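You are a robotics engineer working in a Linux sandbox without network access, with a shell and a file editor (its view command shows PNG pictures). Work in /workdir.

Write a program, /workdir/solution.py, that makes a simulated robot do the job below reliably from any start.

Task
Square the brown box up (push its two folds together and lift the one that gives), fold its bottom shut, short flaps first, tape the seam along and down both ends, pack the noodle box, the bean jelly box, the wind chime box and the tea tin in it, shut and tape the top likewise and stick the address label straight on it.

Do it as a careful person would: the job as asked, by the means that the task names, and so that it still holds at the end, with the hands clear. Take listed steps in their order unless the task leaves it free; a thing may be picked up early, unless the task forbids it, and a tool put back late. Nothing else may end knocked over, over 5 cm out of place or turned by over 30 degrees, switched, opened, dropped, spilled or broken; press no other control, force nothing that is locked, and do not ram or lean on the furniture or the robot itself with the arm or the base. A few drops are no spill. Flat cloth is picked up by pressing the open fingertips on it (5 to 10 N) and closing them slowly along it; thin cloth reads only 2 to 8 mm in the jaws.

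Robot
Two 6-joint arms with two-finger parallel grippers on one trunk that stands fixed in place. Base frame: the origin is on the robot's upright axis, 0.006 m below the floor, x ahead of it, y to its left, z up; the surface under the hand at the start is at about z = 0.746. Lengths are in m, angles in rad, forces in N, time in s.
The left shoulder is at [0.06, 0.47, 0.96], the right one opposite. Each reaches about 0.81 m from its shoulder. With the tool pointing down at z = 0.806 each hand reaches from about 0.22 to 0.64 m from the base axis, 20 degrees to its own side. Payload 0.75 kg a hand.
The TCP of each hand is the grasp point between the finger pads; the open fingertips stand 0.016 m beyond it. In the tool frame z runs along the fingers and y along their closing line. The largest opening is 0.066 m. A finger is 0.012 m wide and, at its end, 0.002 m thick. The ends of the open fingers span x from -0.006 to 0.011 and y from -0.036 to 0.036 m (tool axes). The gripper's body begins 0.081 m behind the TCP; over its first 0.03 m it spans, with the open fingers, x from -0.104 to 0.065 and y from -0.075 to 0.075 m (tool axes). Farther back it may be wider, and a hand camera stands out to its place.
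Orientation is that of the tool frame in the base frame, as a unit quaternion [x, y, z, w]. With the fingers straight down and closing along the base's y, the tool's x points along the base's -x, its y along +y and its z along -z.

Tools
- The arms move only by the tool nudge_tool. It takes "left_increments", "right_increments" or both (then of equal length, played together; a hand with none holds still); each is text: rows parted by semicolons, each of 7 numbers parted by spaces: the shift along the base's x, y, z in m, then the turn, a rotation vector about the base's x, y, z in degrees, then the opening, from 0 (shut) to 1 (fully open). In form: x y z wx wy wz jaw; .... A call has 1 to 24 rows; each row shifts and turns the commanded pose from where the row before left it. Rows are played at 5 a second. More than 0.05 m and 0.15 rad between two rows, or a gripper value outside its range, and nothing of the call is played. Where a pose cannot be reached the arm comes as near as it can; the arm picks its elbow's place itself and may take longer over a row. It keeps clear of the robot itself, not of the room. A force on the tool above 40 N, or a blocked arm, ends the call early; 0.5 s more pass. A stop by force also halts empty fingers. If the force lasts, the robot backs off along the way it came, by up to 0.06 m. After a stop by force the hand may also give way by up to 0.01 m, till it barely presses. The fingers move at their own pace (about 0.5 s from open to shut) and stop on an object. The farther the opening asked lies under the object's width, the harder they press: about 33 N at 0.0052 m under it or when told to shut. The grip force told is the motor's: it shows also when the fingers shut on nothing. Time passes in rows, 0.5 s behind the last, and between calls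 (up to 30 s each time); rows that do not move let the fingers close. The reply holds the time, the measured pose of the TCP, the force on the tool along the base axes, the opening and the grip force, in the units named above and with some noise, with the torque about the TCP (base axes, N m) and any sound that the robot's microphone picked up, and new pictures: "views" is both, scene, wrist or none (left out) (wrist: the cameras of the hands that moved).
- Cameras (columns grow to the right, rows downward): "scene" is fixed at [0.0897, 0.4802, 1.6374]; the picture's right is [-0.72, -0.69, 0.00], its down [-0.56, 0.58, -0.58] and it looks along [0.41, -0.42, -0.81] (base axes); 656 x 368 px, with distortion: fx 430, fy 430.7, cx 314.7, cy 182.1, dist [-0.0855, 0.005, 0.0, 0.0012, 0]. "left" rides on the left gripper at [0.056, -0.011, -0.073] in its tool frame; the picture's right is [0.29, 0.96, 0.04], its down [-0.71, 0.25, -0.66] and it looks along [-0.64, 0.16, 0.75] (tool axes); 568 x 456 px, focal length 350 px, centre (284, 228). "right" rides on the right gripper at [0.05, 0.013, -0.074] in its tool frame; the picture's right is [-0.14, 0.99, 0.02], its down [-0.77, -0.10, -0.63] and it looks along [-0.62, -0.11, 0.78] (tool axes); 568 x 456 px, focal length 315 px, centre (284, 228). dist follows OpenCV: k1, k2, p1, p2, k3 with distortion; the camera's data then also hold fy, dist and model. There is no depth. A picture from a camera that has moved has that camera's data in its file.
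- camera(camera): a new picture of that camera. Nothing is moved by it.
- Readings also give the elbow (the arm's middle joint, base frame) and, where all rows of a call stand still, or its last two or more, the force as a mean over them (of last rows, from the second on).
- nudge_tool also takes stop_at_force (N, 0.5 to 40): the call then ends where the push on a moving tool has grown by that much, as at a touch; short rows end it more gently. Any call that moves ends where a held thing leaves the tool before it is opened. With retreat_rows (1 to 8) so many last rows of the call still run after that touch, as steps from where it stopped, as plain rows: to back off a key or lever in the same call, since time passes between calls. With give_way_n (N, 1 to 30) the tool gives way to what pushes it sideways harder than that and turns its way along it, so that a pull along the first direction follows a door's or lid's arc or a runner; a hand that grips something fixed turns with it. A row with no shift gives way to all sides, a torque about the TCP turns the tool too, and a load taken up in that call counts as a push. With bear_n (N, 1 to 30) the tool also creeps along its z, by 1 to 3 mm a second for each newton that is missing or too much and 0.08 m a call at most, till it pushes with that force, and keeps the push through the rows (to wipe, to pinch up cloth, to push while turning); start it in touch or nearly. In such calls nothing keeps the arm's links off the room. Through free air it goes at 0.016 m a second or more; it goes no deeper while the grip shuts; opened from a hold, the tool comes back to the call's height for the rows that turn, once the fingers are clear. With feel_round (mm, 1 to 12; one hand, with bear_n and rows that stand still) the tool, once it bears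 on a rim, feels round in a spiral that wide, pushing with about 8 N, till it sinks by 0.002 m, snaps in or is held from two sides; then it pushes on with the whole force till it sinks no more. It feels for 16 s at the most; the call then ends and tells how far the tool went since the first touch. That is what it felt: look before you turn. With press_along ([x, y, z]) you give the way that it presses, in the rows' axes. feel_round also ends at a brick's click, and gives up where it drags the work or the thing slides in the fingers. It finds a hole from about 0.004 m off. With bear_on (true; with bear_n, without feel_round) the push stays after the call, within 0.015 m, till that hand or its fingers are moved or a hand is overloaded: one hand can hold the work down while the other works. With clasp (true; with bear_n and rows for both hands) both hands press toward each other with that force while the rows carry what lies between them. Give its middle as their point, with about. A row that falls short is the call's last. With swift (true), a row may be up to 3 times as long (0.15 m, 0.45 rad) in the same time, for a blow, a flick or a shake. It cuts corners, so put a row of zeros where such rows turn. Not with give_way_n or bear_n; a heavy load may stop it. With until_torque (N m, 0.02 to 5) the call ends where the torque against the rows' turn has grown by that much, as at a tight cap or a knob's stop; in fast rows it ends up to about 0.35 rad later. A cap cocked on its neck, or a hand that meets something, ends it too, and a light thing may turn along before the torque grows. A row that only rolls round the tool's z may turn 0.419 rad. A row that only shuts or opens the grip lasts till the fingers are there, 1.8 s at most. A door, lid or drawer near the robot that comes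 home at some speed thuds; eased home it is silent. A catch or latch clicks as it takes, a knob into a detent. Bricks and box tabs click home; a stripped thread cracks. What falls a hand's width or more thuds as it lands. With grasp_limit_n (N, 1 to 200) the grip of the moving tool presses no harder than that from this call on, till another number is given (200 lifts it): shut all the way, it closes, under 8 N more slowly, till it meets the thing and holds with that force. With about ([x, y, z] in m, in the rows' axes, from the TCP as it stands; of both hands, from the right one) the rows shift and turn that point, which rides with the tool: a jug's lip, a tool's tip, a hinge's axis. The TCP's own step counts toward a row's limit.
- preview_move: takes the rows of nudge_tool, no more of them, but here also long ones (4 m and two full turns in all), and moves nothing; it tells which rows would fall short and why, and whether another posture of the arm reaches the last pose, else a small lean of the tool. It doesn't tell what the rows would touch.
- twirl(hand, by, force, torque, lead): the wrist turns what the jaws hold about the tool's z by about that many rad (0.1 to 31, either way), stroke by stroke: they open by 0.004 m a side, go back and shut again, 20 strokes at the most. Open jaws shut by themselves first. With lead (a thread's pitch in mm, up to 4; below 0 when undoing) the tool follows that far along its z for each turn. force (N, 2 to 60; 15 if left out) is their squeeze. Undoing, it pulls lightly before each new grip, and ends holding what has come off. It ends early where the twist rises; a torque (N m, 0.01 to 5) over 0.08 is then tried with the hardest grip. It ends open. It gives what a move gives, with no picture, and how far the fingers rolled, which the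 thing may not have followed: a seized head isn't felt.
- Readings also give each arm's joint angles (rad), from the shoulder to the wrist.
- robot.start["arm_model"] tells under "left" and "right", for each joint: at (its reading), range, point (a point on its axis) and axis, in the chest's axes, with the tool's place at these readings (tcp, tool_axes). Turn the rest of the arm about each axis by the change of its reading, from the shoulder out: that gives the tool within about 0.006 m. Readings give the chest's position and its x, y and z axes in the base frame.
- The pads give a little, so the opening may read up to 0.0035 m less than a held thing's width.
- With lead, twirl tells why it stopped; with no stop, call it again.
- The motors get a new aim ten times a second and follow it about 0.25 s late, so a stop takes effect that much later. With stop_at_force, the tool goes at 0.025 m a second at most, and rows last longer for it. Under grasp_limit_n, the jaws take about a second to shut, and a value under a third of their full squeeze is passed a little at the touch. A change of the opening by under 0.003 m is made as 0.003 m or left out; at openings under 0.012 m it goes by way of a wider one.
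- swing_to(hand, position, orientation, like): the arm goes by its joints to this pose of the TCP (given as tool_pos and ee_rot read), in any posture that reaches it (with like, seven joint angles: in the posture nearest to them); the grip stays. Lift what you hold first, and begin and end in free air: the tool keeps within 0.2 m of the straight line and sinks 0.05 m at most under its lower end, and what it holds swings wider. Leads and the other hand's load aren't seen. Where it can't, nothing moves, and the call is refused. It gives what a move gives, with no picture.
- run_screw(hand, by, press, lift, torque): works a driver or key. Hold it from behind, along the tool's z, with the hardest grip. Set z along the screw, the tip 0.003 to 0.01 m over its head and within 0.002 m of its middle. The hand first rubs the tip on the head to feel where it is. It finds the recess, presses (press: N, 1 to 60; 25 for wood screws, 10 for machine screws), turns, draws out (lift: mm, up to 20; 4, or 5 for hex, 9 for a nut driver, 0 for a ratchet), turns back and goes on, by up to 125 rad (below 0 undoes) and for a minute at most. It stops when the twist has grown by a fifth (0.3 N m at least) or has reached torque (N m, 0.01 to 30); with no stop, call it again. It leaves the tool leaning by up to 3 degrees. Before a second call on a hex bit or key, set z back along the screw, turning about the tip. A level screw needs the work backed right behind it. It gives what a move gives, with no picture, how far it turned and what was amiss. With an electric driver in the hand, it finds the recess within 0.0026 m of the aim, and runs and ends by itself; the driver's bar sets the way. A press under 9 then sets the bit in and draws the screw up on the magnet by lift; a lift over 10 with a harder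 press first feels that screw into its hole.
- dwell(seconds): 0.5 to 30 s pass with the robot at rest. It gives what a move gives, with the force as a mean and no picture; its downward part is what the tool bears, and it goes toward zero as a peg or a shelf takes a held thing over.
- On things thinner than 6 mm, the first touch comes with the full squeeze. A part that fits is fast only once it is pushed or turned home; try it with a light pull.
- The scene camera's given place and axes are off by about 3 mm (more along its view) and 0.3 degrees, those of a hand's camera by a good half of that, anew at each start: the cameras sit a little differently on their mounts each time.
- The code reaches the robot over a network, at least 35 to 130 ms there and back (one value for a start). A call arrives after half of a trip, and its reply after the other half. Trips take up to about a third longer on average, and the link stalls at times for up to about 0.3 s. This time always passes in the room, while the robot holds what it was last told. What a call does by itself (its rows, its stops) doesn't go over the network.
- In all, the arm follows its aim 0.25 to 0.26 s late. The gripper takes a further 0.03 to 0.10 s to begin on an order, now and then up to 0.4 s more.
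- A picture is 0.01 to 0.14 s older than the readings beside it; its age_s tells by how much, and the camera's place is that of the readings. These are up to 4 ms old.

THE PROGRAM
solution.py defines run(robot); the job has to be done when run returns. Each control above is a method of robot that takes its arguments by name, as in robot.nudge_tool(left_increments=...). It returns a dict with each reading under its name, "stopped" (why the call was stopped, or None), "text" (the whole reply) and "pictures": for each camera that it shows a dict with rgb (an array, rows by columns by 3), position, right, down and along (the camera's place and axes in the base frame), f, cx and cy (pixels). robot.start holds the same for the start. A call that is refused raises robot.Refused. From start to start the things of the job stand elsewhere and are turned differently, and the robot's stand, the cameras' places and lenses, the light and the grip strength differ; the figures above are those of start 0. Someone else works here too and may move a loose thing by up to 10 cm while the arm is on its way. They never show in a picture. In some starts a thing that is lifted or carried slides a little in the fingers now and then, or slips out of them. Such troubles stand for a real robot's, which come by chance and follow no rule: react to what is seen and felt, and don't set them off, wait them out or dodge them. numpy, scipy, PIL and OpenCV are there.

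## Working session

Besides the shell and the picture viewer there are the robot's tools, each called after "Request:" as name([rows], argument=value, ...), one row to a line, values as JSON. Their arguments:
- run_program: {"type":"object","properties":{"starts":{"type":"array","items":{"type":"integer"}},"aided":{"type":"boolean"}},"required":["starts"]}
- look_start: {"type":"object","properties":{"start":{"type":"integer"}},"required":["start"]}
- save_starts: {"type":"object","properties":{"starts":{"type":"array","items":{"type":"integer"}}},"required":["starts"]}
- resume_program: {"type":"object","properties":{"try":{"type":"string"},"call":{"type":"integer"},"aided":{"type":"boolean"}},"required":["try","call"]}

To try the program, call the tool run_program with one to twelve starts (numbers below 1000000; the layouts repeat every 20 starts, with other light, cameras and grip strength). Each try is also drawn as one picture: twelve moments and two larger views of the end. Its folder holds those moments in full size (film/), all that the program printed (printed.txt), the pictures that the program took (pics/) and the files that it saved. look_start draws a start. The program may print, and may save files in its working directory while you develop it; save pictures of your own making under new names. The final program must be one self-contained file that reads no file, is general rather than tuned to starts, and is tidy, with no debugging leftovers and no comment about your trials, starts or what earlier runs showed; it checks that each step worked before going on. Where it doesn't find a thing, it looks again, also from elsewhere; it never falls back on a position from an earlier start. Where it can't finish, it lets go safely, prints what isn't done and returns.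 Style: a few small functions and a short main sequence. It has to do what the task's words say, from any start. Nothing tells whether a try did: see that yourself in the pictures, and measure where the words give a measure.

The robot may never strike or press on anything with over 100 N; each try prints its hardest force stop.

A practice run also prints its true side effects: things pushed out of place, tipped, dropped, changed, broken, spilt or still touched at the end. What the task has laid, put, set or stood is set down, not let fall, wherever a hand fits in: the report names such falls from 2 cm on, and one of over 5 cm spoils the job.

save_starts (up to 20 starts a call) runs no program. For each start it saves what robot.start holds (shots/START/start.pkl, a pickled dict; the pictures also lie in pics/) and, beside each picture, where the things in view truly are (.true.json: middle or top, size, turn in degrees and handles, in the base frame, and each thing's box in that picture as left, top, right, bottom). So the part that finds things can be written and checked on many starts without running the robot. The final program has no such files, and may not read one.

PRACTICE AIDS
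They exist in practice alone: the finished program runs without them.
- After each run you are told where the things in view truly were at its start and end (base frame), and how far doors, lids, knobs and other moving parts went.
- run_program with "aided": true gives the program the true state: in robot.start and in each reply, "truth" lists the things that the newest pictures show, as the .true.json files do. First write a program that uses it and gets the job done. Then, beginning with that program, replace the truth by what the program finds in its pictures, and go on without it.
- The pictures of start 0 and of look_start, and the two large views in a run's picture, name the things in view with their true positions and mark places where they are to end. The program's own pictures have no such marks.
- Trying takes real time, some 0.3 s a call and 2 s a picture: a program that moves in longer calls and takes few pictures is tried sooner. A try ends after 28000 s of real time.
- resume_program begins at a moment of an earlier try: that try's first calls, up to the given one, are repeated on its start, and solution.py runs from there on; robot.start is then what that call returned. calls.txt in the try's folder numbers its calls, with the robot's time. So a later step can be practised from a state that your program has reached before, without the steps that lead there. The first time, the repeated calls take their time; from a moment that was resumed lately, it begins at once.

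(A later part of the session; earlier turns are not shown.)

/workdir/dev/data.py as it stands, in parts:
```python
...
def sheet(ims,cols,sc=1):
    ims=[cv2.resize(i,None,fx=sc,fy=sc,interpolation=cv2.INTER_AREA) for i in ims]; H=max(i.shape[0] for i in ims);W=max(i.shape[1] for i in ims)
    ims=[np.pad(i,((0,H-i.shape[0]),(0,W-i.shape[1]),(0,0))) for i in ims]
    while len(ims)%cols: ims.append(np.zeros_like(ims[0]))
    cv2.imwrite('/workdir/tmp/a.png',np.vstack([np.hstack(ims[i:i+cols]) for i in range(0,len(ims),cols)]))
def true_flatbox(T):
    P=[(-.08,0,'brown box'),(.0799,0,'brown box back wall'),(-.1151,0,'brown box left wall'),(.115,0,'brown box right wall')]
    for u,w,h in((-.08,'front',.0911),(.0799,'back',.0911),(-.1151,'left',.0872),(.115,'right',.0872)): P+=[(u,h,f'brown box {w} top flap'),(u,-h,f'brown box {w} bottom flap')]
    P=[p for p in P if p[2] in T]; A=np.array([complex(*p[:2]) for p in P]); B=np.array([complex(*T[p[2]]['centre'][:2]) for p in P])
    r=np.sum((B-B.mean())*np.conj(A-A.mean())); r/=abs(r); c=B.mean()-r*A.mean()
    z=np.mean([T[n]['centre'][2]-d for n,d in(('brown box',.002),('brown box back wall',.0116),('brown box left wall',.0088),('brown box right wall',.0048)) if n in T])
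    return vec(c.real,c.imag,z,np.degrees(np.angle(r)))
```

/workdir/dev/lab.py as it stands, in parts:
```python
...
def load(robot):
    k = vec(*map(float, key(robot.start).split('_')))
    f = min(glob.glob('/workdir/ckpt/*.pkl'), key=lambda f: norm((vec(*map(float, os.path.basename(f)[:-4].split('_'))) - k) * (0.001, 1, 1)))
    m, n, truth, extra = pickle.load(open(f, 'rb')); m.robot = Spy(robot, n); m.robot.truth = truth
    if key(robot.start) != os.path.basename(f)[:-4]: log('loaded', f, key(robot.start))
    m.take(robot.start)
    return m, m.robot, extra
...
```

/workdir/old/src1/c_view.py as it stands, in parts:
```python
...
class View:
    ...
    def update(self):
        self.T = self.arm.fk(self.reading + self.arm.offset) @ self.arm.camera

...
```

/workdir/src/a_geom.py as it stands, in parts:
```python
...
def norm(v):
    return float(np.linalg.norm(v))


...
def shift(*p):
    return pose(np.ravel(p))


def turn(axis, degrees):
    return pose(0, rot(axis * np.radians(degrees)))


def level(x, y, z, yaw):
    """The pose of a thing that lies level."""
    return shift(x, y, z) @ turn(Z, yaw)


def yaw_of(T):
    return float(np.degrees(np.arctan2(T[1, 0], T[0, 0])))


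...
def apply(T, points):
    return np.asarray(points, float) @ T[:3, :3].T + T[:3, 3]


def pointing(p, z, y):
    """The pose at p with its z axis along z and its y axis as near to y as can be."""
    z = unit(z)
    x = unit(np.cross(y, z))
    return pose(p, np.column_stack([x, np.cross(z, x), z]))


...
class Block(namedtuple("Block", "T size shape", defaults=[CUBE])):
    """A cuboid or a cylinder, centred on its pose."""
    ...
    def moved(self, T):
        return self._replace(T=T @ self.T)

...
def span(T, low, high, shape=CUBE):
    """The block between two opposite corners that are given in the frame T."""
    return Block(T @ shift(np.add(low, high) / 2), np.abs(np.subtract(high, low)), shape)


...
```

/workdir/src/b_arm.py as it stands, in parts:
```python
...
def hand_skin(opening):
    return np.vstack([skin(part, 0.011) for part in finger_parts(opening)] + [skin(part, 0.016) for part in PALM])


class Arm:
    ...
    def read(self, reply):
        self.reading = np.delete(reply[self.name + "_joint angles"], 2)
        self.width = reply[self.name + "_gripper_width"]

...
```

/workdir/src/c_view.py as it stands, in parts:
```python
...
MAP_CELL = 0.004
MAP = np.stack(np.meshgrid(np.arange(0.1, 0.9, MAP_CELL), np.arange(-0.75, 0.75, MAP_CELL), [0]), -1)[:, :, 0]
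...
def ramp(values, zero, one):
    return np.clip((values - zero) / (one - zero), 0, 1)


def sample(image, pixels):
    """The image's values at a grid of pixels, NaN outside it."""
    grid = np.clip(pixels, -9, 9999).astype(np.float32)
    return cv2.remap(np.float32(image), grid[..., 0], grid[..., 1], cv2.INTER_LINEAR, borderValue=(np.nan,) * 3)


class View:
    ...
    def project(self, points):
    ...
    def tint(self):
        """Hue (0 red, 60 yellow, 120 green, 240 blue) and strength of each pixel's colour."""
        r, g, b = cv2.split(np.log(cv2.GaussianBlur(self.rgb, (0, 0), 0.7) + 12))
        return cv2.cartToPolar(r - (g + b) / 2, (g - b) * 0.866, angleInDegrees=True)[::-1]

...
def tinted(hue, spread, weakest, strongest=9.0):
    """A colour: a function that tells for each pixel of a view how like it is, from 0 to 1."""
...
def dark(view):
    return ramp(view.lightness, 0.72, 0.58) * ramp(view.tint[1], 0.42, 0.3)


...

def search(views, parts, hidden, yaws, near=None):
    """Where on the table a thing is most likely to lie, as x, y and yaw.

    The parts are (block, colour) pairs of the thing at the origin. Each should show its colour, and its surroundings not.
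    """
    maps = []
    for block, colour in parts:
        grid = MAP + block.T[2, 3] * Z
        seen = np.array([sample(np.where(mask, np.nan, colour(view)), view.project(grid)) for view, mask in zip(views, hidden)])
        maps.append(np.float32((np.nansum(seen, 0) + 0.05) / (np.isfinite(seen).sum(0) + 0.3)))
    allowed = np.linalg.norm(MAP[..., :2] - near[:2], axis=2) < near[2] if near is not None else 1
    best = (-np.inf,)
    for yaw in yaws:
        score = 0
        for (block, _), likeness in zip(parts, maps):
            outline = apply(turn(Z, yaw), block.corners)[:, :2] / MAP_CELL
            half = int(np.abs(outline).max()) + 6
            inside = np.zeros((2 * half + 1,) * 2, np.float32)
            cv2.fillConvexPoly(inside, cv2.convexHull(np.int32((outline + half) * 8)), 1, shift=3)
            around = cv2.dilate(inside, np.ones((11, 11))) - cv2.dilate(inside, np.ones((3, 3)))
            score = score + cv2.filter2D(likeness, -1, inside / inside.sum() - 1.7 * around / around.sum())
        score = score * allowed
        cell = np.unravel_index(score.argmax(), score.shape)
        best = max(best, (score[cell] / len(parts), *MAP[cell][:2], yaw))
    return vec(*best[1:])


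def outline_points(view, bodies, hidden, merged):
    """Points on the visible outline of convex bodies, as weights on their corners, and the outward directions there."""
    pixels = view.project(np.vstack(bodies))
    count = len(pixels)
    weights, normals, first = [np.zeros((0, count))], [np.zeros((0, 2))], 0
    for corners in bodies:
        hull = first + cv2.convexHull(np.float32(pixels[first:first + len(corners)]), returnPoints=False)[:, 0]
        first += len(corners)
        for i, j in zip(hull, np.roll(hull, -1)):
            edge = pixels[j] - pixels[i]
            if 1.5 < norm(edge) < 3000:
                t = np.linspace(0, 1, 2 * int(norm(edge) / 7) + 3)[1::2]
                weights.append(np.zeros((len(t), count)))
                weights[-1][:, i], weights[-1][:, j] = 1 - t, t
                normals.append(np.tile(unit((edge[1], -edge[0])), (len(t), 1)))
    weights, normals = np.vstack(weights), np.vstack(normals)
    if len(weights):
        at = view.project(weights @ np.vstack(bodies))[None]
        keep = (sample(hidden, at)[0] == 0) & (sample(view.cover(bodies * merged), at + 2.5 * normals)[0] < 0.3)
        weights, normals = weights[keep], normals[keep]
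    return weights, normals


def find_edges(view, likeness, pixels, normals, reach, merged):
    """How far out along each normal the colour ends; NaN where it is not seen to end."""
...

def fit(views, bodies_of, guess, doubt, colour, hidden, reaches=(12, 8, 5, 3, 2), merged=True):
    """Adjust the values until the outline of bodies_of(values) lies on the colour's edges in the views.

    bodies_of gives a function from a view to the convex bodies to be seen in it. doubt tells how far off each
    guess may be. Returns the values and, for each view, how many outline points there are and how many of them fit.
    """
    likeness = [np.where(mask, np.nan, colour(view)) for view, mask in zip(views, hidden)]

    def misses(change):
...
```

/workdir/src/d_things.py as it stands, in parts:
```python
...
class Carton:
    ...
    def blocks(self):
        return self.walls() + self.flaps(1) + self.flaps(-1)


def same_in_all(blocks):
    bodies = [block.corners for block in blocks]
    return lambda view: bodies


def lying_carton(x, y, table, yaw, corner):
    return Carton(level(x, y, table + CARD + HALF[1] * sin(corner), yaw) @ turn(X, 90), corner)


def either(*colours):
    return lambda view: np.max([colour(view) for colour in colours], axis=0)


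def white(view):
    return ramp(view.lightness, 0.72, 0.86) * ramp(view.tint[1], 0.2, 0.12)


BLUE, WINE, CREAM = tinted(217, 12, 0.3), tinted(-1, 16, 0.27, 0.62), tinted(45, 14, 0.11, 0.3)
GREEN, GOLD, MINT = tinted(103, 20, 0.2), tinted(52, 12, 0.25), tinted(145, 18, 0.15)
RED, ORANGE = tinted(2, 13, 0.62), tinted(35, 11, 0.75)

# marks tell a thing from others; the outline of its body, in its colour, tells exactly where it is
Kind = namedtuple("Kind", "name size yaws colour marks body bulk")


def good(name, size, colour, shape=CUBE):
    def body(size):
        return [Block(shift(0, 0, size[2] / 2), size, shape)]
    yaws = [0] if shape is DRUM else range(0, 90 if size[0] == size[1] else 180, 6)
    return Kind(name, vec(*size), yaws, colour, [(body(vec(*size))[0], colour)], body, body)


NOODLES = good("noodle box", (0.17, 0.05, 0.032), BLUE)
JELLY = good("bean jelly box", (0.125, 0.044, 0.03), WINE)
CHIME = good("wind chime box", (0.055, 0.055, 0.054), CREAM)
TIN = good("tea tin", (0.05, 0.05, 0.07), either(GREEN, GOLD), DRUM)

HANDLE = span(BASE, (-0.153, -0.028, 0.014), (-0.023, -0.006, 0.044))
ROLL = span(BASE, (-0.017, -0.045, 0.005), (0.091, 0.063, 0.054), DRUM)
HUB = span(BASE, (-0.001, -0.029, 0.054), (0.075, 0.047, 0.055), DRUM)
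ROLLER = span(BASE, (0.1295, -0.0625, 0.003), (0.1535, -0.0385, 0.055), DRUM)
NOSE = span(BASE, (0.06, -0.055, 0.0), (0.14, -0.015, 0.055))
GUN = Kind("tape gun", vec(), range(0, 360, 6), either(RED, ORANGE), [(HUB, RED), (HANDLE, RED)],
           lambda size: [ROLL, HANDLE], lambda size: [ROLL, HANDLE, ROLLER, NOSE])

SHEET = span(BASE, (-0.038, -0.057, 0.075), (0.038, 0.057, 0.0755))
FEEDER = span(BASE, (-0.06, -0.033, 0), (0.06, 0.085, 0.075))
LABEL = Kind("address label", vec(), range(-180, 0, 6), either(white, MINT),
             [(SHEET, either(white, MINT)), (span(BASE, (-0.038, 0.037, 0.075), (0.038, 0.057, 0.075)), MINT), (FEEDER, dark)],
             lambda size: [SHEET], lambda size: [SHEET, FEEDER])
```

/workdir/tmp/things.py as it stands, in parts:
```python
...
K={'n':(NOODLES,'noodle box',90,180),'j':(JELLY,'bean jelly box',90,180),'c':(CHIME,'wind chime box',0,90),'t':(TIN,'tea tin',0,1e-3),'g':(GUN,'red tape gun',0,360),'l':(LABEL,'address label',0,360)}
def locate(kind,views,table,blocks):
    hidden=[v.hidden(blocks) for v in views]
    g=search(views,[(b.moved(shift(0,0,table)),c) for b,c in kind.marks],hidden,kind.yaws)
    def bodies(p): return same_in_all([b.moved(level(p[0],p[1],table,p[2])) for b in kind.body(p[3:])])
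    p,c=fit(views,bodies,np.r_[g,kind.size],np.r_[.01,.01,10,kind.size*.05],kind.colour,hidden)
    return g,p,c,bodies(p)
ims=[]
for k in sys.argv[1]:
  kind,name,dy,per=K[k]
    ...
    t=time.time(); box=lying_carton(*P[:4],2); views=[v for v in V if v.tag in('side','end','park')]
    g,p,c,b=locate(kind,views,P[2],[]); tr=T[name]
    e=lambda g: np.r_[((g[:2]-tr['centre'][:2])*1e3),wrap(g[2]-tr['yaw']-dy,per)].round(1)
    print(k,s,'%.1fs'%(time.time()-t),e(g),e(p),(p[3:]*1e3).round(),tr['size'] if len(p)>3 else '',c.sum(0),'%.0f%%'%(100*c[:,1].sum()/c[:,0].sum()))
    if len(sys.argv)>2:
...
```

View /workdir/tmp/a.png

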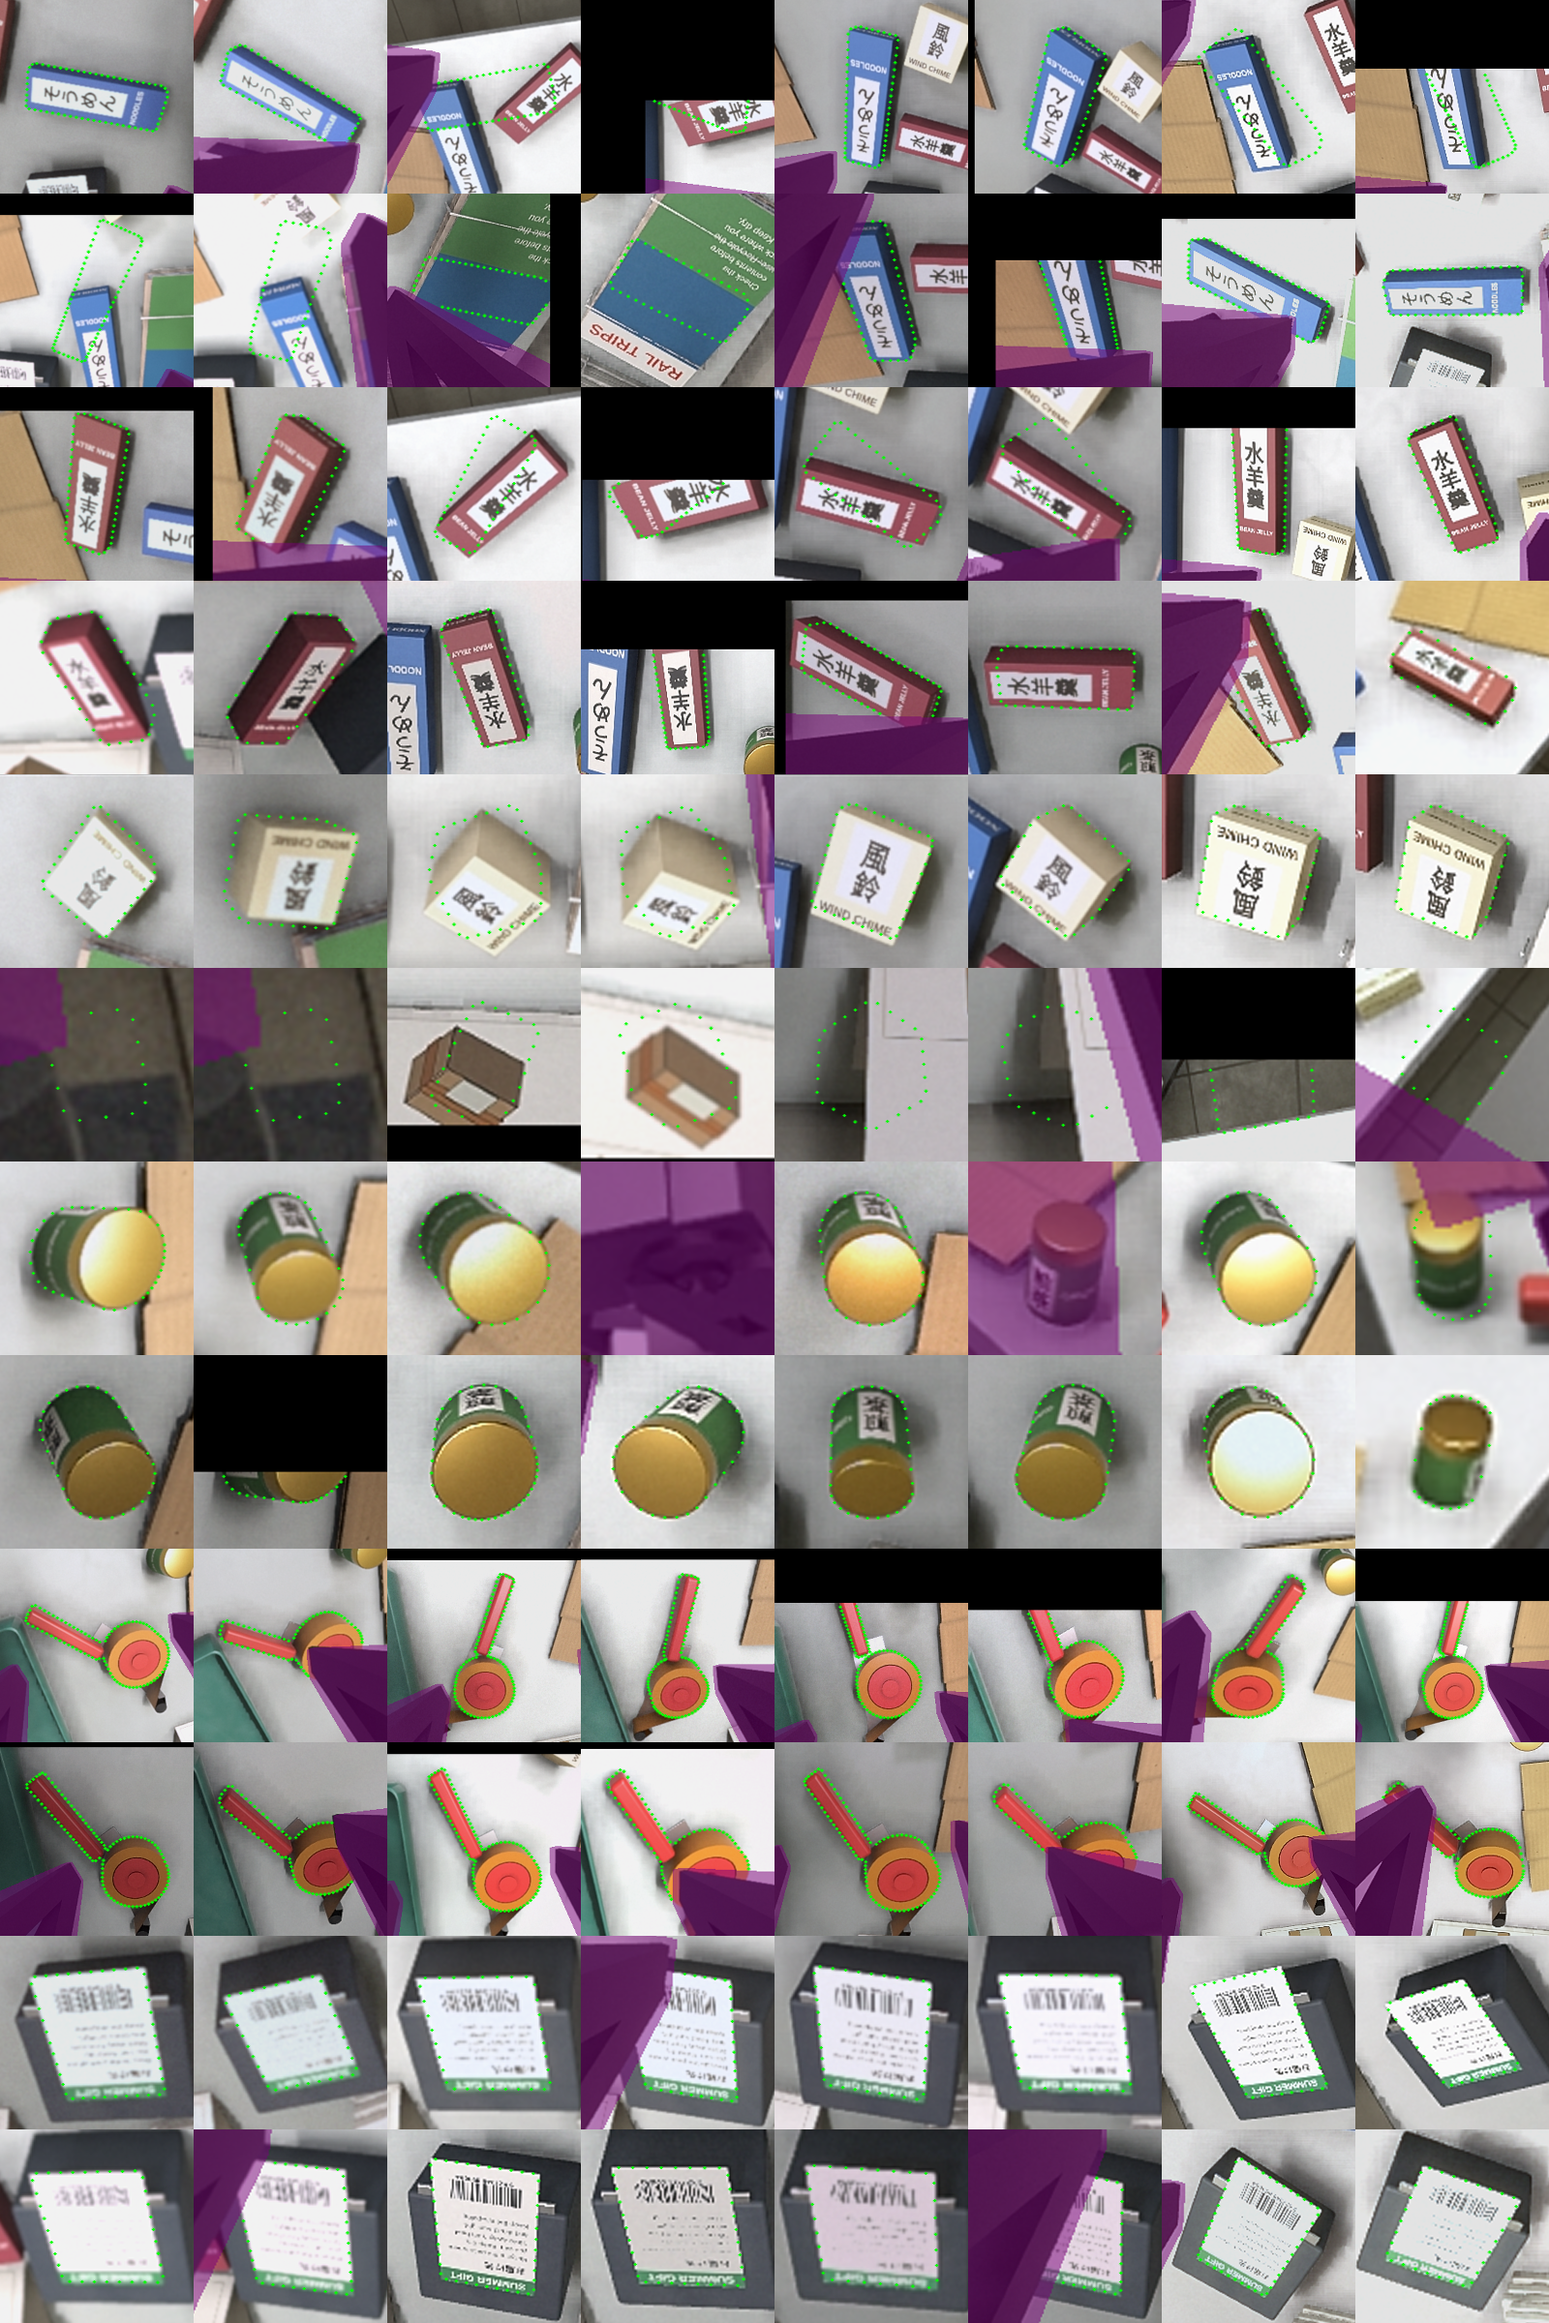

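```bash
cd /workdir && python3 - <<'E'
p='/workdir/src/c_view.py'; s=open(p).read()
a=s.index("def search("); b=s.index("def outline_points")
s=s[:a]+'''def white(view):
    return ramp(view.lightness, 0.72, 0.86) * ramp(view.tint[1], 0.2, 0.12)


def either(*colours):
    return lambda view: np.max([colour(view) for colour in colours], axis=0)


def both(*colours):
    return lambda view: np.min([colour(view) for colour in colours], axis=0)


def filled(colour):
    """The colour's patches together with what is printed on them."""
    def likeness(view):
        patches = cv2.morphologyEx(np.uint8(colour(view) > 0.5), cv2.MORPH_CLOSE, np.ones((3, 3)))
        result = np.zeros(patches.shape, np.float32)
        for contour in cv2.findContours(patches, cv2.RETR_EXTERNAL, cv2.CHAIN_APPROX_SIMPLE)[0]:
            if cv2.contourArea(contour) > 0.15 * cv2.contourArea(cv2.convexHull(contour)):
                cv2.fillConvexPoly(result, cv2.convexHull(contour), 1)
        return result
    return likeness


def search(views, marks, hidden, yaws, near=None):
    """The few places (x, y and yaw) where a thing is most likely to lie.

    The marks are (block, colour) pairs of the thing at the origin. Each should show its colour, and its surroundings not.
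    """
    maps = []
    for block, colour in marks:
        grid = MAP + block.T[2, 3] * Z
        seen = np.array([sample(np.where(mask, np.nan, colour(view)), view.project(grid)) for view, mask in zip(views, hidden)])
        maps.append(np.float32((np.nansum(seen, 0) + 0.05) / (np.isfinite(seen).sum(0) + 0.3)) ** 2)
    allowed = np.linalg.norm(MAP[..., :2] - near[:2], axis=2) < near[2] if near is not None else 1
    peaks = []
    for yaw in yaws:
        score = 0
        for (block, _), likeness in zip(marks, maps):
            outline = apply(turn(Z, yaw), block.corners)[:, :2] / MAP_CELL
            half = int(np.abs(outline).max()) + 8
            inside = np.zeros((2 * half + 1,) * 2, np.float32)
            cv2.fillConvexPoly(inside, cv2.convexHull(np.int32((outline + half) * 8)), 1, shift=3)
            around = cv2.dilate(inside, np.ones((15, 15))) - cv2.dilate(inside, np.ones((7, 7)))
            score = score + cv2.filter2D(likeness, -1, inside / inside.sum() - 1.7 * around / around.sum())
        score = score * allowed
        cell = np.unravel_index(score.argmax(), score.shape)
        peaks.append(vec(score[cell], *MAP[cell][:2], yaw))
    places = []
    for peak in sorted(peaks, key=lambda peak: -peak[0]):
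        if all(np.abs((peak[1:] - place) / (0.03, 0.03, 14)).max() > 1 for place in places):
            places.append(peak[1:])
    return places[:5]


'''+s[b:]
a=s.index("def fit(")
s=s[:a]+'''Fit = namedtuple("Fit", "values seen agreed share")


def fit(views, blocks_of, guess, doubt, colour, hidden, reaches=(16, 10, 5, 3, 2), merged=True):
    """Adjust the values until the outline of blocks_of(values) lies on the colour's edges in the views.

    doubt tells how far off each guess may be. Unless they are merged, each block has an outline of its own.
    The result also tells how many outline points each view shows, how many of them agree, and their share in all.
    """
    likeness = [np.where(mask, np.nan, colour(view)) for view, mask in zip(views, hidden)]

    def bodies_at(change):
        return [block.corners for block in blocks_of(guess + change * doubt)]

    def misses(change):
        corners = np.vstack(bodies_at(change))
        return [np.sum((view.project(weights @ corners) - edge) * normals, axis=1) for view, weights, normals, edge in marks]

    def residuals(change):
        miss = np.nan_to_num(np.concatenate(misses(change))) / scale
        return np.r_[np.sign(miss) * np.sqrt(np.log1p(miss ** 2)) * 0.5, change]

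    change = np.zeros(len(guess))
    for reach in reaches:
        bodies, marks, scale = bodies_at(change), [], max(reach / 4, 0.7)
        for view, like, mask in zip(views, likeness, hidden):
            weights, normals = outline_points(view, bodies, mask, merged)
            edge = view.project(weights @ np.vstack(bodies))
            if len(edge):
                edge += normals * find_edges(view, like, edge, normals, reach if view.arm else reach // 3 + 2, merged)[:, None]
            marks.append((view, weights, normals, edge))
        change = least_squares(residuals, change, max_nfev=6, ftol=1e-3).x
    seen, agreed = np.transpose([(len(miss), np.sum(np.abs(miss) < 2)) for miss in misses(change)])
    return Fit(guess + change * doubt, seen, agreed, agreed.sum() / (seen.sum() + 10))


'''
open(p,'w').write(s)
p='/workdir/src/d_things.py'; s=open(p).read()
a=s.index("def same_in_all"); b=s.index("def lying_carton"); s=s[:a]+s[b:]
a=s.index("def either"); b=s.index("BLUE, WINE"); s=s[:a]+s[b:]
s=s.replace("BLUE, WINE, CREAM = tinted(217, 12, 0.3), tinted(-1, 16, 0.27, 0.62), tinted(45, 14, 0.11, 0.3)",
"BLUE, WINE = tinted(217, 12, 0.3), tinted(-1, 16, 0.27, 0.62)\nCREAM = both(tinted(48, 16, 0.11, 0.3), lambda view: ramp(view.lightness, 0.4, 0.55))")
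s=s.replace('''    yaws = [0] if shape is DRUM else range(0, 90 if size[0] == size[1] else 180, 6)
    return Kind(name, vec(*size), yaws, colour, [(body(vec(*size))[0], colour)], body, body)
''','''    yaws = [0] if shape is DRUM else range(0, 90 if size[0] == size[1] else 180, 5)
    return Kind(name, vec(*size), yaws, colour, [(body(vec(*size))[0], filled(colour))], body, body)
''')
s=s.replace('"name size yaws colour marks body bulk")','"name size yaws colour marks body bulk merged", defaults=[True])')
s=s.replace('''0.054), CREAM)
''','''0.054), CREAM)._replace(
    colour=either(CREAM, white), merged=False,
    body=lambda size: [Block(shift(0, 0, size[2] / 2), size), Block(shift(0, 0, size[2]), size * (1, 1, 0))])
''')
open(p,'w').write(s)
p='/workdir/tmp/things.py'; s=open(p).read()
a=s.index("def locate"); b=s.index("ims=[]")
s=s[:a]+'''def locate(kind,views,table,blocks):
    hidden=[v.hidden(blocks) for v in views]
    G=search(views,[(b.moved(shift(0,0,table)),c) for b,c in kind.marks],hidden,kind.yaws)
    def bodies(p): return [b.moved(level(p[0],p[1],table,p[2])) for b in kind.body(p[3:])]
    F=[fit(views,bodies,np.r_[g,kind.size],np.r_[.015,.015,15,kind.size*.05],kind.colour,hidden,merged=kind.merged) for g in G]
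    f=max(F,key=lambda f:f.share)
    return G[0],f.values,np.c_[f.seen,f.agreed],[b.corners for b in bodies(f.values)],[int(f.share*100) for f in F]
'''+s[b:]
s=s.replace("g,p,c,b=","g,p,c,b,sh=").replace("b(None)","b").replace("""'%.0f%%'%(100*c[:,1].sum()/c[:,0].sum())""","sh").replace("P[2],[])","P[2],box.blocks() if k=='c' and 0 else [])")
open(p,'w').write(s)
E
rm -f tmp/a.png; python3 tmp/things.py nj; python3 tmp/things.py c v
```

```text
n 101 0.9s [-1.  4. -2.] [-1.   3.2  0.1] [165.  47.  31.] [0.049, 0.165, 0.031] [225 221] [94, 94, 94, 16, 94]
n 102 0.8s [-1. -4.  1.] [-0.5 -5.2 -0.3] [180.  53.  34.] [0.054, 0.182, 0.034] [157 153] [91, 91, 91, 91, 18]
n 110 0.9s [ 8. -4. -2.] [ 0.9 -0.2  0.1] [170.  49.  31.] [0.05, 0.17, 0.032] [198 182] [86, 87, 87, 87, 21]
n 113 0.7s [ 2. -3. -1.] [-2.1  0.1  0.2] [168.  49.  32.] [0.05, 0.169, 0.032] [161 159] [92, 92, 92, 92, 92]
n 117 0.9s [-3.  3.  3.] [-5.2  4.3 -0.2] [174.  49.  31.] [0.051, 0.174, 0.033] [197 169] [79, 81, 81, 55, 22]
n 18 0.8s [4. 1. 1.] [-0.4  0.3  0.5] [182.  55.  31.] [0.053, 0.182, 0.034] [217 208] [91, 91, 91, 22, 22]
n 3 0.8s [ 4. -1. -4.] [ 3.7  1.  -0.4] [176.  51.  33.] [0.052, 0.177, 0.033] [115 104] [81, 81, 81, 80, 83]
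n 5 0.8s [-1. -6.  0.] [-1.1 -1.6 -0.2] [162.  47.  31.] [0.048, 0.163, 0.031] [226 222] [94, 94, 94, 19, 16]
j 101 0.8s [ 0.  3. -2.] [-0.   3.   0.5] [121.  41.  30.] [0.043, 0.122, 0.029] [183 164] [84, 84, 84, 26, 84]
j 102 0.7s [ 2. -3. -4.] [ 0.7 -3.3 -1.6] [133.  46.  32.] [0.047, 0.134, 0.032] [120 112] [85, 86, 86, 83, 18]
j 110 0.7s [ 8. -1.  0.] [0.9 0.2 0.5] [125.  43.  29.] [0.044, 0.125, 0.03] [148 143] [90, 90, 90, 90, 90]
j 113 0.7s [-1.  1.  0.] [-3.5  0.5  0.5] [123.  43.  31.] [0.044, 0.124, 0.03] [173 146] [79, 79, 79, 78, 78]
j 117 0.7s [0. 5. 2.] [-3.3  3.3  0.2] [126.  44.  30.] [0.045, 0.128, 0.031] [119 106] [82, 81, 81, 80, 31]
j 18 0.7s [ 0. -2. -3.] [-1.9 -0.   0.6] [134.  48.  29.] [0.047, 0.134, 0.032] [200 185] [88, 88, 87, 88, 88]
j 3 0.8s [ 3.  5. -4.] [ 3.4  1.2 -0.2] [130.  45.  30.] [0.046, 0.13, 0.031] [180 169] [88, 88, 88, 29, 30]
j 5 0.7s [ 0. -2.  1.] [-0.9 -2.5 -0.1] [119.  42.  29.] [0.042, 0.12, 0.029] [67 65] [83, 84, 83, 80, 78]
c 101 0.9s [ -67. -405.   15.] [ -65.3 -403.2   30.5] [54. 55. 55.] [0.052, 0.054, 0.052] [68 61] [71, 68, 78, 74, 69]
c 102 0.9s [ 2. -9. -6.] [ 0.6 -9.5 -1.4] [55. 58. 57.] [0.058, 0.06, 0.058] [195 178] [86, 86, 86, 82, 74]
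c 110 0.9s [ 2.  0. -4.] [ 0.5 -0.2  0.4] [54. 56. 53.] [0.054, 0.056, 0.054] [318 314] [95, 95, 95, 95, 95]
c 113 0.9s [-6.  3.  2.] [-4.3  0.5 -0.3] [54. 53. 55.] [0.054, 0.056, 0.054] [268 259] [92, 92, 92, 92, 93]
c 117 1.0s [ 392. -385.    6.] [-7.2  6.4 -0.3] [57. 52. 55.] [0.055, 0.057, 0.055] [216 153] [54, 51, 49, 48, 67]
c 18 0.9s [456. 332.  -3.] [460.4 329.4 -16.9] [54. 55. 55.] [0.058, 0.06, 0.058] [149  92] [57, 54, 55, 50, 50]
c 3 0.9s [-8. -1.  0.] [ 2.4  0.5 -0.3] [58. 56. 56.] [0.056, 0.058, 0.056] [120 113] [86, 80, 86, 45, 60]
c 5 0.9s [418. 198.  27.] [401.8 205.7  27.1] [56. 52. 52.] [0.052, 0.054, 0.052] [78 69] [76, 78, 37, 59, 52]
```

View /workdir/tmp/a.png

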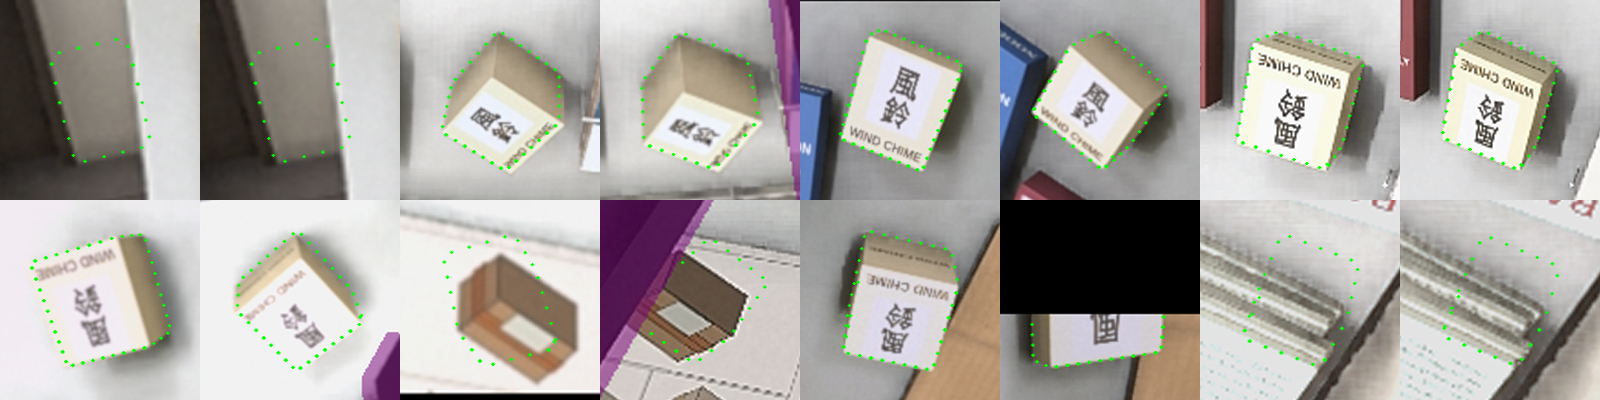

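```bash
cd /workdir && python3 - <<'E'
p='/workdir/src/c_view.py'; s=open(p).read()
s=s.replace('''            if cv2.contourArea(contour) > 0.15 * cv2.contourArea(cv2.convexHull(contour)):
                cv2.fillConvexPoly(result, cv2.convexHull(contour), 1)
''','''            hull, (x, y, w, h) = cv2.convexHull(contour), cv2.boundingRect(contour)
            if patches[y:y + h, x:x + w].sum() > 0.22 * cv2.contourArea(hull):
                cv2.fillConvexPoly(result, hull, 1)
''')
s=s.replace('''def either(''','''def printed(view):
    """Dark strokes on a light ground."""
    ground = cv2.morphologyEx(view.lightness, cv2.MORPH_CLOSE, np.ones((17, 17)))
    ink = ramp(view.lightness / ground, 0.8, 0.55) * ramp(ground, 0.7, 0.85) * ramp(view.tint[1], 0.25, 0.15)
    return ramp(cv2.blur(ink, (7, 7)), 0, 0.4)


def either(''')
s=s.replace("yaws, near=None):","yaws, allowed=1):").replace('''    allowed = np.linalg.norm(MAP[..., :2] - near[:2], axis=2) < near[2] if near is not None else 1
''','')
s=s.replace("        score = 0\n","        score = allowed\n").replace("        score = score * allowed\n","")
s=s.replace("score = score + cv2.filter2D(likeness, -1, inside / inside.sum() - 1.7 * around / around.sum())","contrast = cv2.filter2D(likeness, -1, inside / inside.sum() - 1.7 * around / around.sum())\n            score = score * (np.maximum(contrast, 0) + 0.02)")
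open(p,'w').write(s)
p='/workdir/src/d_things.py'; s=open(p).read()
s=s.replace('''    colour=either(CREAM, white), merged=False,
''','''    colour=either(CREAM, white), merged=False,
    marks=[(span(BASE, (-0.027, -0.027, 0), (0.027, 0.027, 0.04)), filled(CREAM)),
           (span(BASE, (-0.012, -0.012, 0.054), (0.012, 0.012, 0.054)), printed)],
''')
open(p,'w').write(s)
E
cat > tmp/edge.py <<'E'
import sys,time; sys.path.insert(0,'/workdir/dev')
from data import *
D=pickle.load(open('/workdir/tmp/cal.pkl','rb'))
def table_edge(views,z):
    seen=np.array([sample(np.where(v.hidden(),np.nan,dark(v)),v.project(MAP+z*Z)) for v in views])
    d=np.nansum(seen-.5,0)/(np.isfinite(seen).sum(0)+.5)*(np.abs(MAP[...,1])<.42)
    best=max((np.cumsum(np.histogram(MAP@turn(Z,yaw)[:3,0],np.arange(0,.5,.004),weights=d)[0]).max(),yaw) for yaw in np.arange(-15,15.1,1))
    yaw=best[1]; x=np.cumsum(np.histogram(MAP@turn(Z,yaw)[:3,0],np.arange(0,.5,.004),weights=d)[0]).argmax()*.004+.004
    return turn(Z,yaw)@shift(x,0,z),d
if __name__=='__main__':
  ims=[]
  for s,arms,V,T,P in D:
    E,d=table_edge(V,P[2]); loc=lambda n:(apply(inv(E),T[n]['centre']).round(3),round(T[n]['yaw']-yaw_of(E)),T[n]['size']) if n in T else None
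    print(s,E[:3,3],yaw_of(E).__round__(),'box',apply(inv(E),P[:3]),loc('box leaflet'),loc('recycling crate'),loc('magazine bundle'))
    im=cv2.cvtColor(np.uint8((d+.5)*255),cv2.COLOR_GRAY2BGR); im[np.abs(apply(inv(E),MAP)[...,0])<.002]=(0,0,255); ims.append(im)
  sheet(ims,8)
E
python3 tmp/things.py njctgl | awk '{print}' | cut -c1-150 | grep -v '^[nj]'; rm -f tmp/a.png; python3 tmp/edge.py
```

```text
c 101 1.0s [  5.   3. -25.] [-1.8  3.   0.7] [53. 55. 51.] [0.052, 0.054, 0.052] [250 236] [90, 53, 90, 90, 90]
c 102 1.0s [  2. -13.  -6.] [ 0.4 -9.5 -1.3] [55. 58. 58.] [0.058, 0.06, 0.058] [195 177] [86, 86, 67, 84, 69]
c 110 1.0s [-2.  8. -9.] [ 0.5 -0.2  0.4] [54. 56. 53.] [0.054, 0.056, 0.054] [318 314] [95, 95, 95, 77, 95]
c 113 0.9s [ 2.  3. 32.] [-4.4  0.5 -0.4] [54. 53. 55.] [0.054, 0.056, 0.054] [268 258] [88, 92, 59, 92]
c 117 1.0s [-4. 11. 16.] [-3.9  6.   1. ] [52. 56. 55.] [0.055, 0.057, 0.055] [216 166] [73, 73, 57, 73, 60]
c 18 1.0s [-16. -32.  -3.] [-10.9 -23.3   1.2] [54. 58. 55.] [0.058, 0.06, 0.058] [95 47] [39, 32, 44, 34, 22]
c 3 1.0s [ 8.  3. 40.] [ 2.4  0.5 -0.3] [58. 56. 56.] [0.056, 0.058, 0.056] [120 113] [49, 86, 47, 86, 86]
c 5 1.0s [-6. 30. 42.] [-4.  21.5 33.2] [55. 54. 54.] [0.052, 0.054, 0.052] [134  73] [50, 41, 49, 44, 42]
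t 101 0.3s [ 6. 12.  0.] [3.2 6.  0. ] [48. 48. 69.] [0.048, 0.048, 0.067] [127 109] [79]
t 102 0.2s [-4.  6.  0.] [-6.4  0.7  0. ] [50. 51. 70.] [0.051, 0.051, 0.069] [32 28] [66]
t 110 0.2s [12.  7.  0.] [ 4.8  1.7 -0. ] [50. 50. 70.] [0.049, 0.049, 0.071] [32 24] [57]
t 113 0.3s [ 0. -3.  0.] [-0.   1.7 -0. ] [50. 50. 71.] [0.048, 0.048, 0.072] [77 52] [59]
t 117 0.2s [-1.  7. -0.] [-2.2  2.3  0. ] [51. 51. 67.] [0.051, 0.051, 0.067] [54 48] [75]
t 18 0.3s [-2.  2.  0.] [-1.3  0.6 -0. ] [50. 51. 68.] [0.05, 0.05, 0.07] [158 135] [80]
t 3 0.3s [2. 3. 0.] [2.9 1.3 0. ] [47. 49. 69.] [0.05, 0.05, 0.067] [121 109] [83]
t 5 0.3s [461. 240.   0.] [451.8 252.1  -0. ] [50. 52. 73.] [0.05, 0.05, 0.067] [114  48] [38]
g 101 1.3s [ 8. 10.  1.] [4.4 8.  0.1] []  [265 187] [66, 68, 65, 7, 7]
g 102 1.3s [-6.  0. -1.] [-5.4 -2.  -0.6] []  [252 144] [54, 54, 54, 6, 10]
g 110 1.3s [ 5. -1. -2.] [4.8 1.8 0.7] []  [316 247] [75, 75, 75, 6, 7]
g 113 1.2s [4. 9. 3.] [1.2 3.9 2.1] []  [298 157] [50, 50, 50, 4, 10]
g 117 1.3s [-1.  3.  2.] [-1.   2.9  0.5] []  [208 142] [64, 64, 65, 4, 6]
g 18 1.3s [ 6.  1. -1.] [-0.3  0.5  0.2] []  [262 188] [69, 69, 69, 4, 10]
g 3 1.2s [6. 0. 0.] [3.3 1.9 0.4] []  [264 236] [85, 86, 85, 7, 9]
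g 5 1.2s [ 4.  0. -1.] [-0.6  1.8  0.6] []  [276 243] [83, 84, 83, 7, 14]
l 101 0.8s [2. 4. 2.] [-1.1  4.5  0.9] []  [115 101] [80, 80, 80, 23, 12]
l 102 0.9s [ -2. -15.  -8.] [-1.5 -7.4 -1.4] []  [101  93] [83, 82, 83, 26, 25]
l 110 0.9s [-314. -932.   58.] [0.1 0.8 0.2] []  [93 88] [2, 3, 0, 85, 4]
l 113 0.9s [0. 4. 3.] [-2.   1.2  0.9] []  [117  96] [75, 28, 75, 21, 1]
l 117 0.9s [ -3. -13. -23.] [-6.5  5.3 -0.2] []  [124 114] [85, 24, 23, 85, 30]
l 18 0.9s [ 10.   7. -23.] [-2.4  0.1  0.2] []  [113 103] [83, 83, 82, 28, 83]
l 3 0.9s [ 9.  4. -1.] [ 3.4  1.2 -0.3] []  [78 71] [80, 80, 80, 21, 43]
l 5 0.9s [ 0. -3.  0.] [-2.4 -1.5  0.1] []  [135 134] [91, 92, 91, 28, 23]
101 [0.315 0.028 0.745] 5 box [ 0.186 -0.062  0.   ] None (array([ 0.344, -0.628,  0.033]), -91, [0.168, 0.471, 0.066]) (array([0.257, 0.516, 0.018]), -91, [0.157, 0.252, 0.035])
102 [ 0.262 -0.032  0.735] -7 box [ 0.199 -0.037  0.   ] None (array([ 0.358, -0.591,  0.031]), -90, [0.179, 0.448, 0.066]) (array([0.25 , 0.552, 0.016]), -90, [0.168, 0.263, 0.036])
110 [ 0.295 -0.021  0.751] -4 box [ 0.144 -0.054  0.   ] None (array([ 0.34 , -0.602,  0.032]), -91, [0.175, 0.475, 0.067]) (array([0.262, 0.542, 0.017]), -91, [0.165, 0.252, 0.036])
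113 [0.26  0.005 0.743] 1 box [ 0.194 -0.06   0.   ] None (array([ 0.348, -0.604,  0.032]), -91, [0.173, 0.476, 0.065]) (array([0.26 , 0.54 , 0.015]), -91, [0.147, 0.253, 0.033])
117 [ 0.26  -0.009  0.746] -2 box [0.136 0.062 0.   ] None (array([ 0.329, -0.642,  0.035]), -94, [0.17, 0.447, 0.066]) (array([0.332, 0.492, 0.018]), -87, [0.152, 0.257, 0.033])
18 [ 0.304 -0.005  0.734] -1 box [ 0.186 -0.032  0.   ] (array([ 0.571, -0.062,  0.133]), -90, [0.42, 0.193, 0.265]) (array([ 0.353, -0.592,  0.035]), -90, [0.173, 0.479, 0.07]) (array([0.283, 0.539, 0.017]), -97, [0.149, 0.259, 0.034])
3 [ 0.315 -0.022  0.739] -4 box [ 0.149 -0.082  0.   ] None (array([ 0.343, -0.63 ,  0.034]), -91, [0.177, 0.463, 0.068]) (array([0.274, 0.502, 0.018]), -96, [0.164, 0.248, 0.036])
5 [ 0.236 -0.012  0.744] -3 box [ 0.166 -0.079  0.   ] None (array([ 0.35 , -0.628,  0.031]), -90, [0.169, 0.479, 0.065]) (array([0.25 , 0.5  , 0.015]), -82, [0.155, 0.25, 0.034])
```

View /workdir/tmp/a.png

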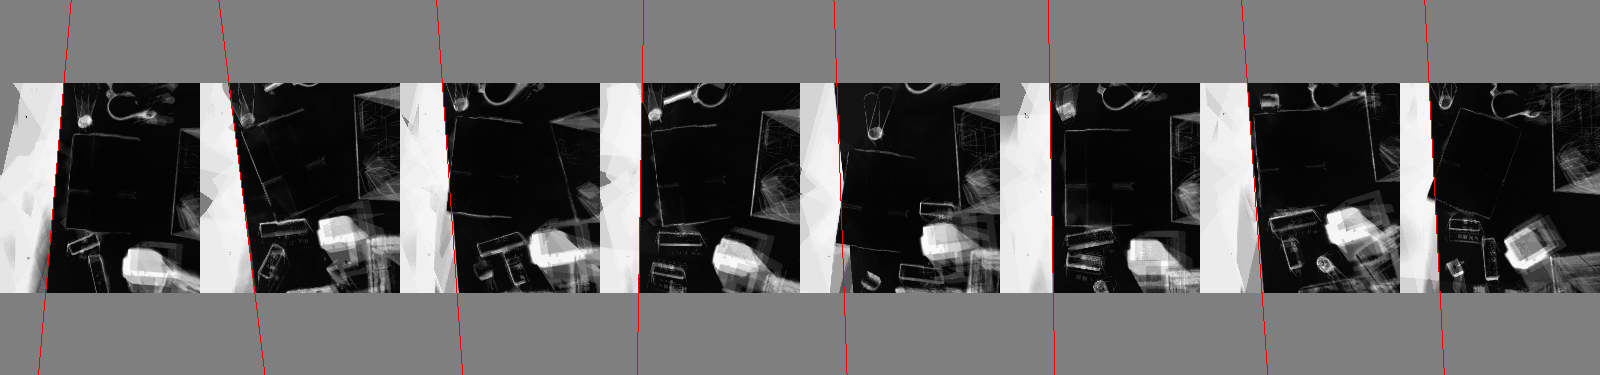

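```bash
cd /workdir && cat >> dev/data.py <<'E'
import json
TRUE={'noodle box':(NOODLES,90),'bean jelly box':(JELLY,90),'wind chime box':(CHIME,0),'tea tin':(TIN,0),'red tape gun':(GUN,0),'address label':(LABEL,0)}
def layouts():
    for s in range(20):
        T={}
        for f in glob.glob(f'/workdir/shots/{s}/pics/*.true.json'):
            J=json.load(open(f)); T.update({t['name']:t for t in (J if isinstance(J,list) else J['things'])})
        for f in glob.glob('/workdir/runs/*/survey.pkl'):
            if int(f.split('/')[-2].split('start')[1])%20==s: T={**pickle.load(open(f,'rb'))['truth'],**T} if len(T)<0 else T
        yield s,T
E
cat > tmp/gap.py <<'E'
import sys,time; sys.path.insert(0,'/workdir/dev')
from data import *
for s,T in layouts():
    b=true_flatbox(T); blocks=[]; 
    for n,(k,dy) in TRUE.items():
        if n in T: t=T[n]; blocks+=[(n.split()[0],x.moved(level(*t['centre'][:2],b[2],t['yaw']+dy))) for x in k.bulk(vec(*t['size'])[[1,0,2]])]
    def gaps(B):
        out=[]
        for sg in(-1,1):
            H=B@pointing((sg*.202,0,.005),(-sg*sin(20),0,-cos(20)),-sg*Y)@shift(.002,0,-.016); P=apply(H,hand_skin(.066))
            out.append(min((round(k.gap(P)*1000),n) for n,k in blocks))
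        return out
    B=level(*b)
    print(s,b,gaps(B),[n for n in TRUE if n not in T])
E
python3 tmp/gap.py
```

```text
0 [  0.447  -0.009   0.746 -91.989] [(2, 'noodle'), (23, 'tea')] ['red tape gun']
1 [  0.505  -0.023   0.745 -85.609] [(-11, 'bean'), (5, 'tea')] ['red tape gun']
2 [   0.459   -0.09     0.733 -110.721] [(-16, 'address'), (4, 'tea')] ['red tape gun']
3 [  0.455  -0.114   0.738 -94.431] [(-15, 'noodle'), (-15, 'wind')] ['red tape gun']
4 [  0.47   -0.001   0.74  -93.962] [(-9, 'noodle'), (5, 'red')] []
5 [  0.398  -0.099   0.742 -69.972] [(-2, 'bean'), (102, 'tea')] ['wind chime box', 'red tape gun']
6 [  0.392  -0.11    0.737 -68.425] [(18, 'noodle'), (90, 'tea')] ['red tape gun']
7 [  0.405  -0.08    0.732 -92.351] [(9, 'noodle'), (6, 'red')] []
8 [  0.451  -0.048   0.741 -98.063] [(13, 'noodle'), (8, 'tea')] ['red tape gun']
9 [   0.453   -0.01     0.743 -102.82 ] [(-6, 'noodle'), (-21, 'tea')] ['red tape gun']
10 [  0.431  -0.085   0.749 -84.206] [(27, 'noodle'), (28, 'tea')] ['red tape gun']
11 [  0.437  -0.024   0.733 -96.63 ] [(-13, 'noodle'), (-12, 'tea')] ['red tape gun']
12 [  0.463  -0.112   0.742 -77.337] [(28, 'noodle'), (130, 'tea')] ['red tape gun']
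13 [  0.458  -0.054   0.742 -97.387] [(-4, 'noodle'), (14, 'tea')] ['red tape gun']
14 [  0.494  -0.028   0.734 -86.785] [(9, 'noodle'), (-15, 'tea')] ['red tape gun']
15 [  0.404   0.021   0.747 -89.851] [(-1, 'bean'), (17, 'tea')] ['red tape gun']
16 [   0.471   -0.101    0.737 -100.398] [(25, 'noodle'), (-19, 'tea')] ['red tape gun']
17 [  0.402   0.045   0.747 -82.18 ] [(4, 'wind'), (-15, 'tea')] ['red tape gun']
18 [  0.491  -0.041   0.733 -90.93 ] [(-16, 'noodle'), (24, 'wind')] ['red tape gun']
19 [  0.417  -0.021   0.735 -84.369] [(14, 'wind'), (26, 'tea')] ['red tape gun']
```

```bash
cd /workdir && cat > tmp/lay.py <<'E'
import sys,time; sys.path.insert(0,'/workdir/dev')
from data import *
def top(blocks,title='',sc=400,extra=()):
    im=np.full((int(.62*sc),int(1.0*sc),3),255,np.uint8)
    px=lambda P:np.int32(np.c_[(.48-P[:,1])*sc,(.78-P[:,0])*sc]*8)
    for b,c in blocks: cv2.polylines(im,[cv2.convexHull(px(b if isinstance(b,np.ndarray) else b.corners))],True,c,1,cv2.LINE_AA,3)
    cv2.putText(im,title,(3,12),0,.45,(0,0,0)); im[-1]=im[:,-1]=0; return im
COL={'noodle box':(255,0,0),'bean jelly box':(120,0,160),'wind chime box':(0,180,180),'tea tin':(0,150,0),'red tape gun':(0,0,255),'address label':(0,0,0)}
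if __name__=='__main__':
  ims=[]
  for s,T in layouts():
    b=true_flatbox(T); blocks=[(k,(40,100,160)) for k in lying_carton(*b,2).blocks()]
    for n,(k,dy) in TRUE.items():
        if n in T: t=T[n]; blocks+=[(x.moved(level(*t['centre'][:2],b[2],t['yaw']+dy)),COL[n]) for x in k.bulk(vec(*t['size'])[[1,0,2]])]
    ims.append(top(blocks,str(s)))
  sheet(ims,4)
E
python3 - <<'E'
p='/workdir/dev/data.py'; s=open(p).read()
s=s.replace(" if len(T)<0 else T","")
open(p,'w').write(s)
E
rm -f tmp/a.png; python3 tmp/lay.py
```

```text
(no output)
```

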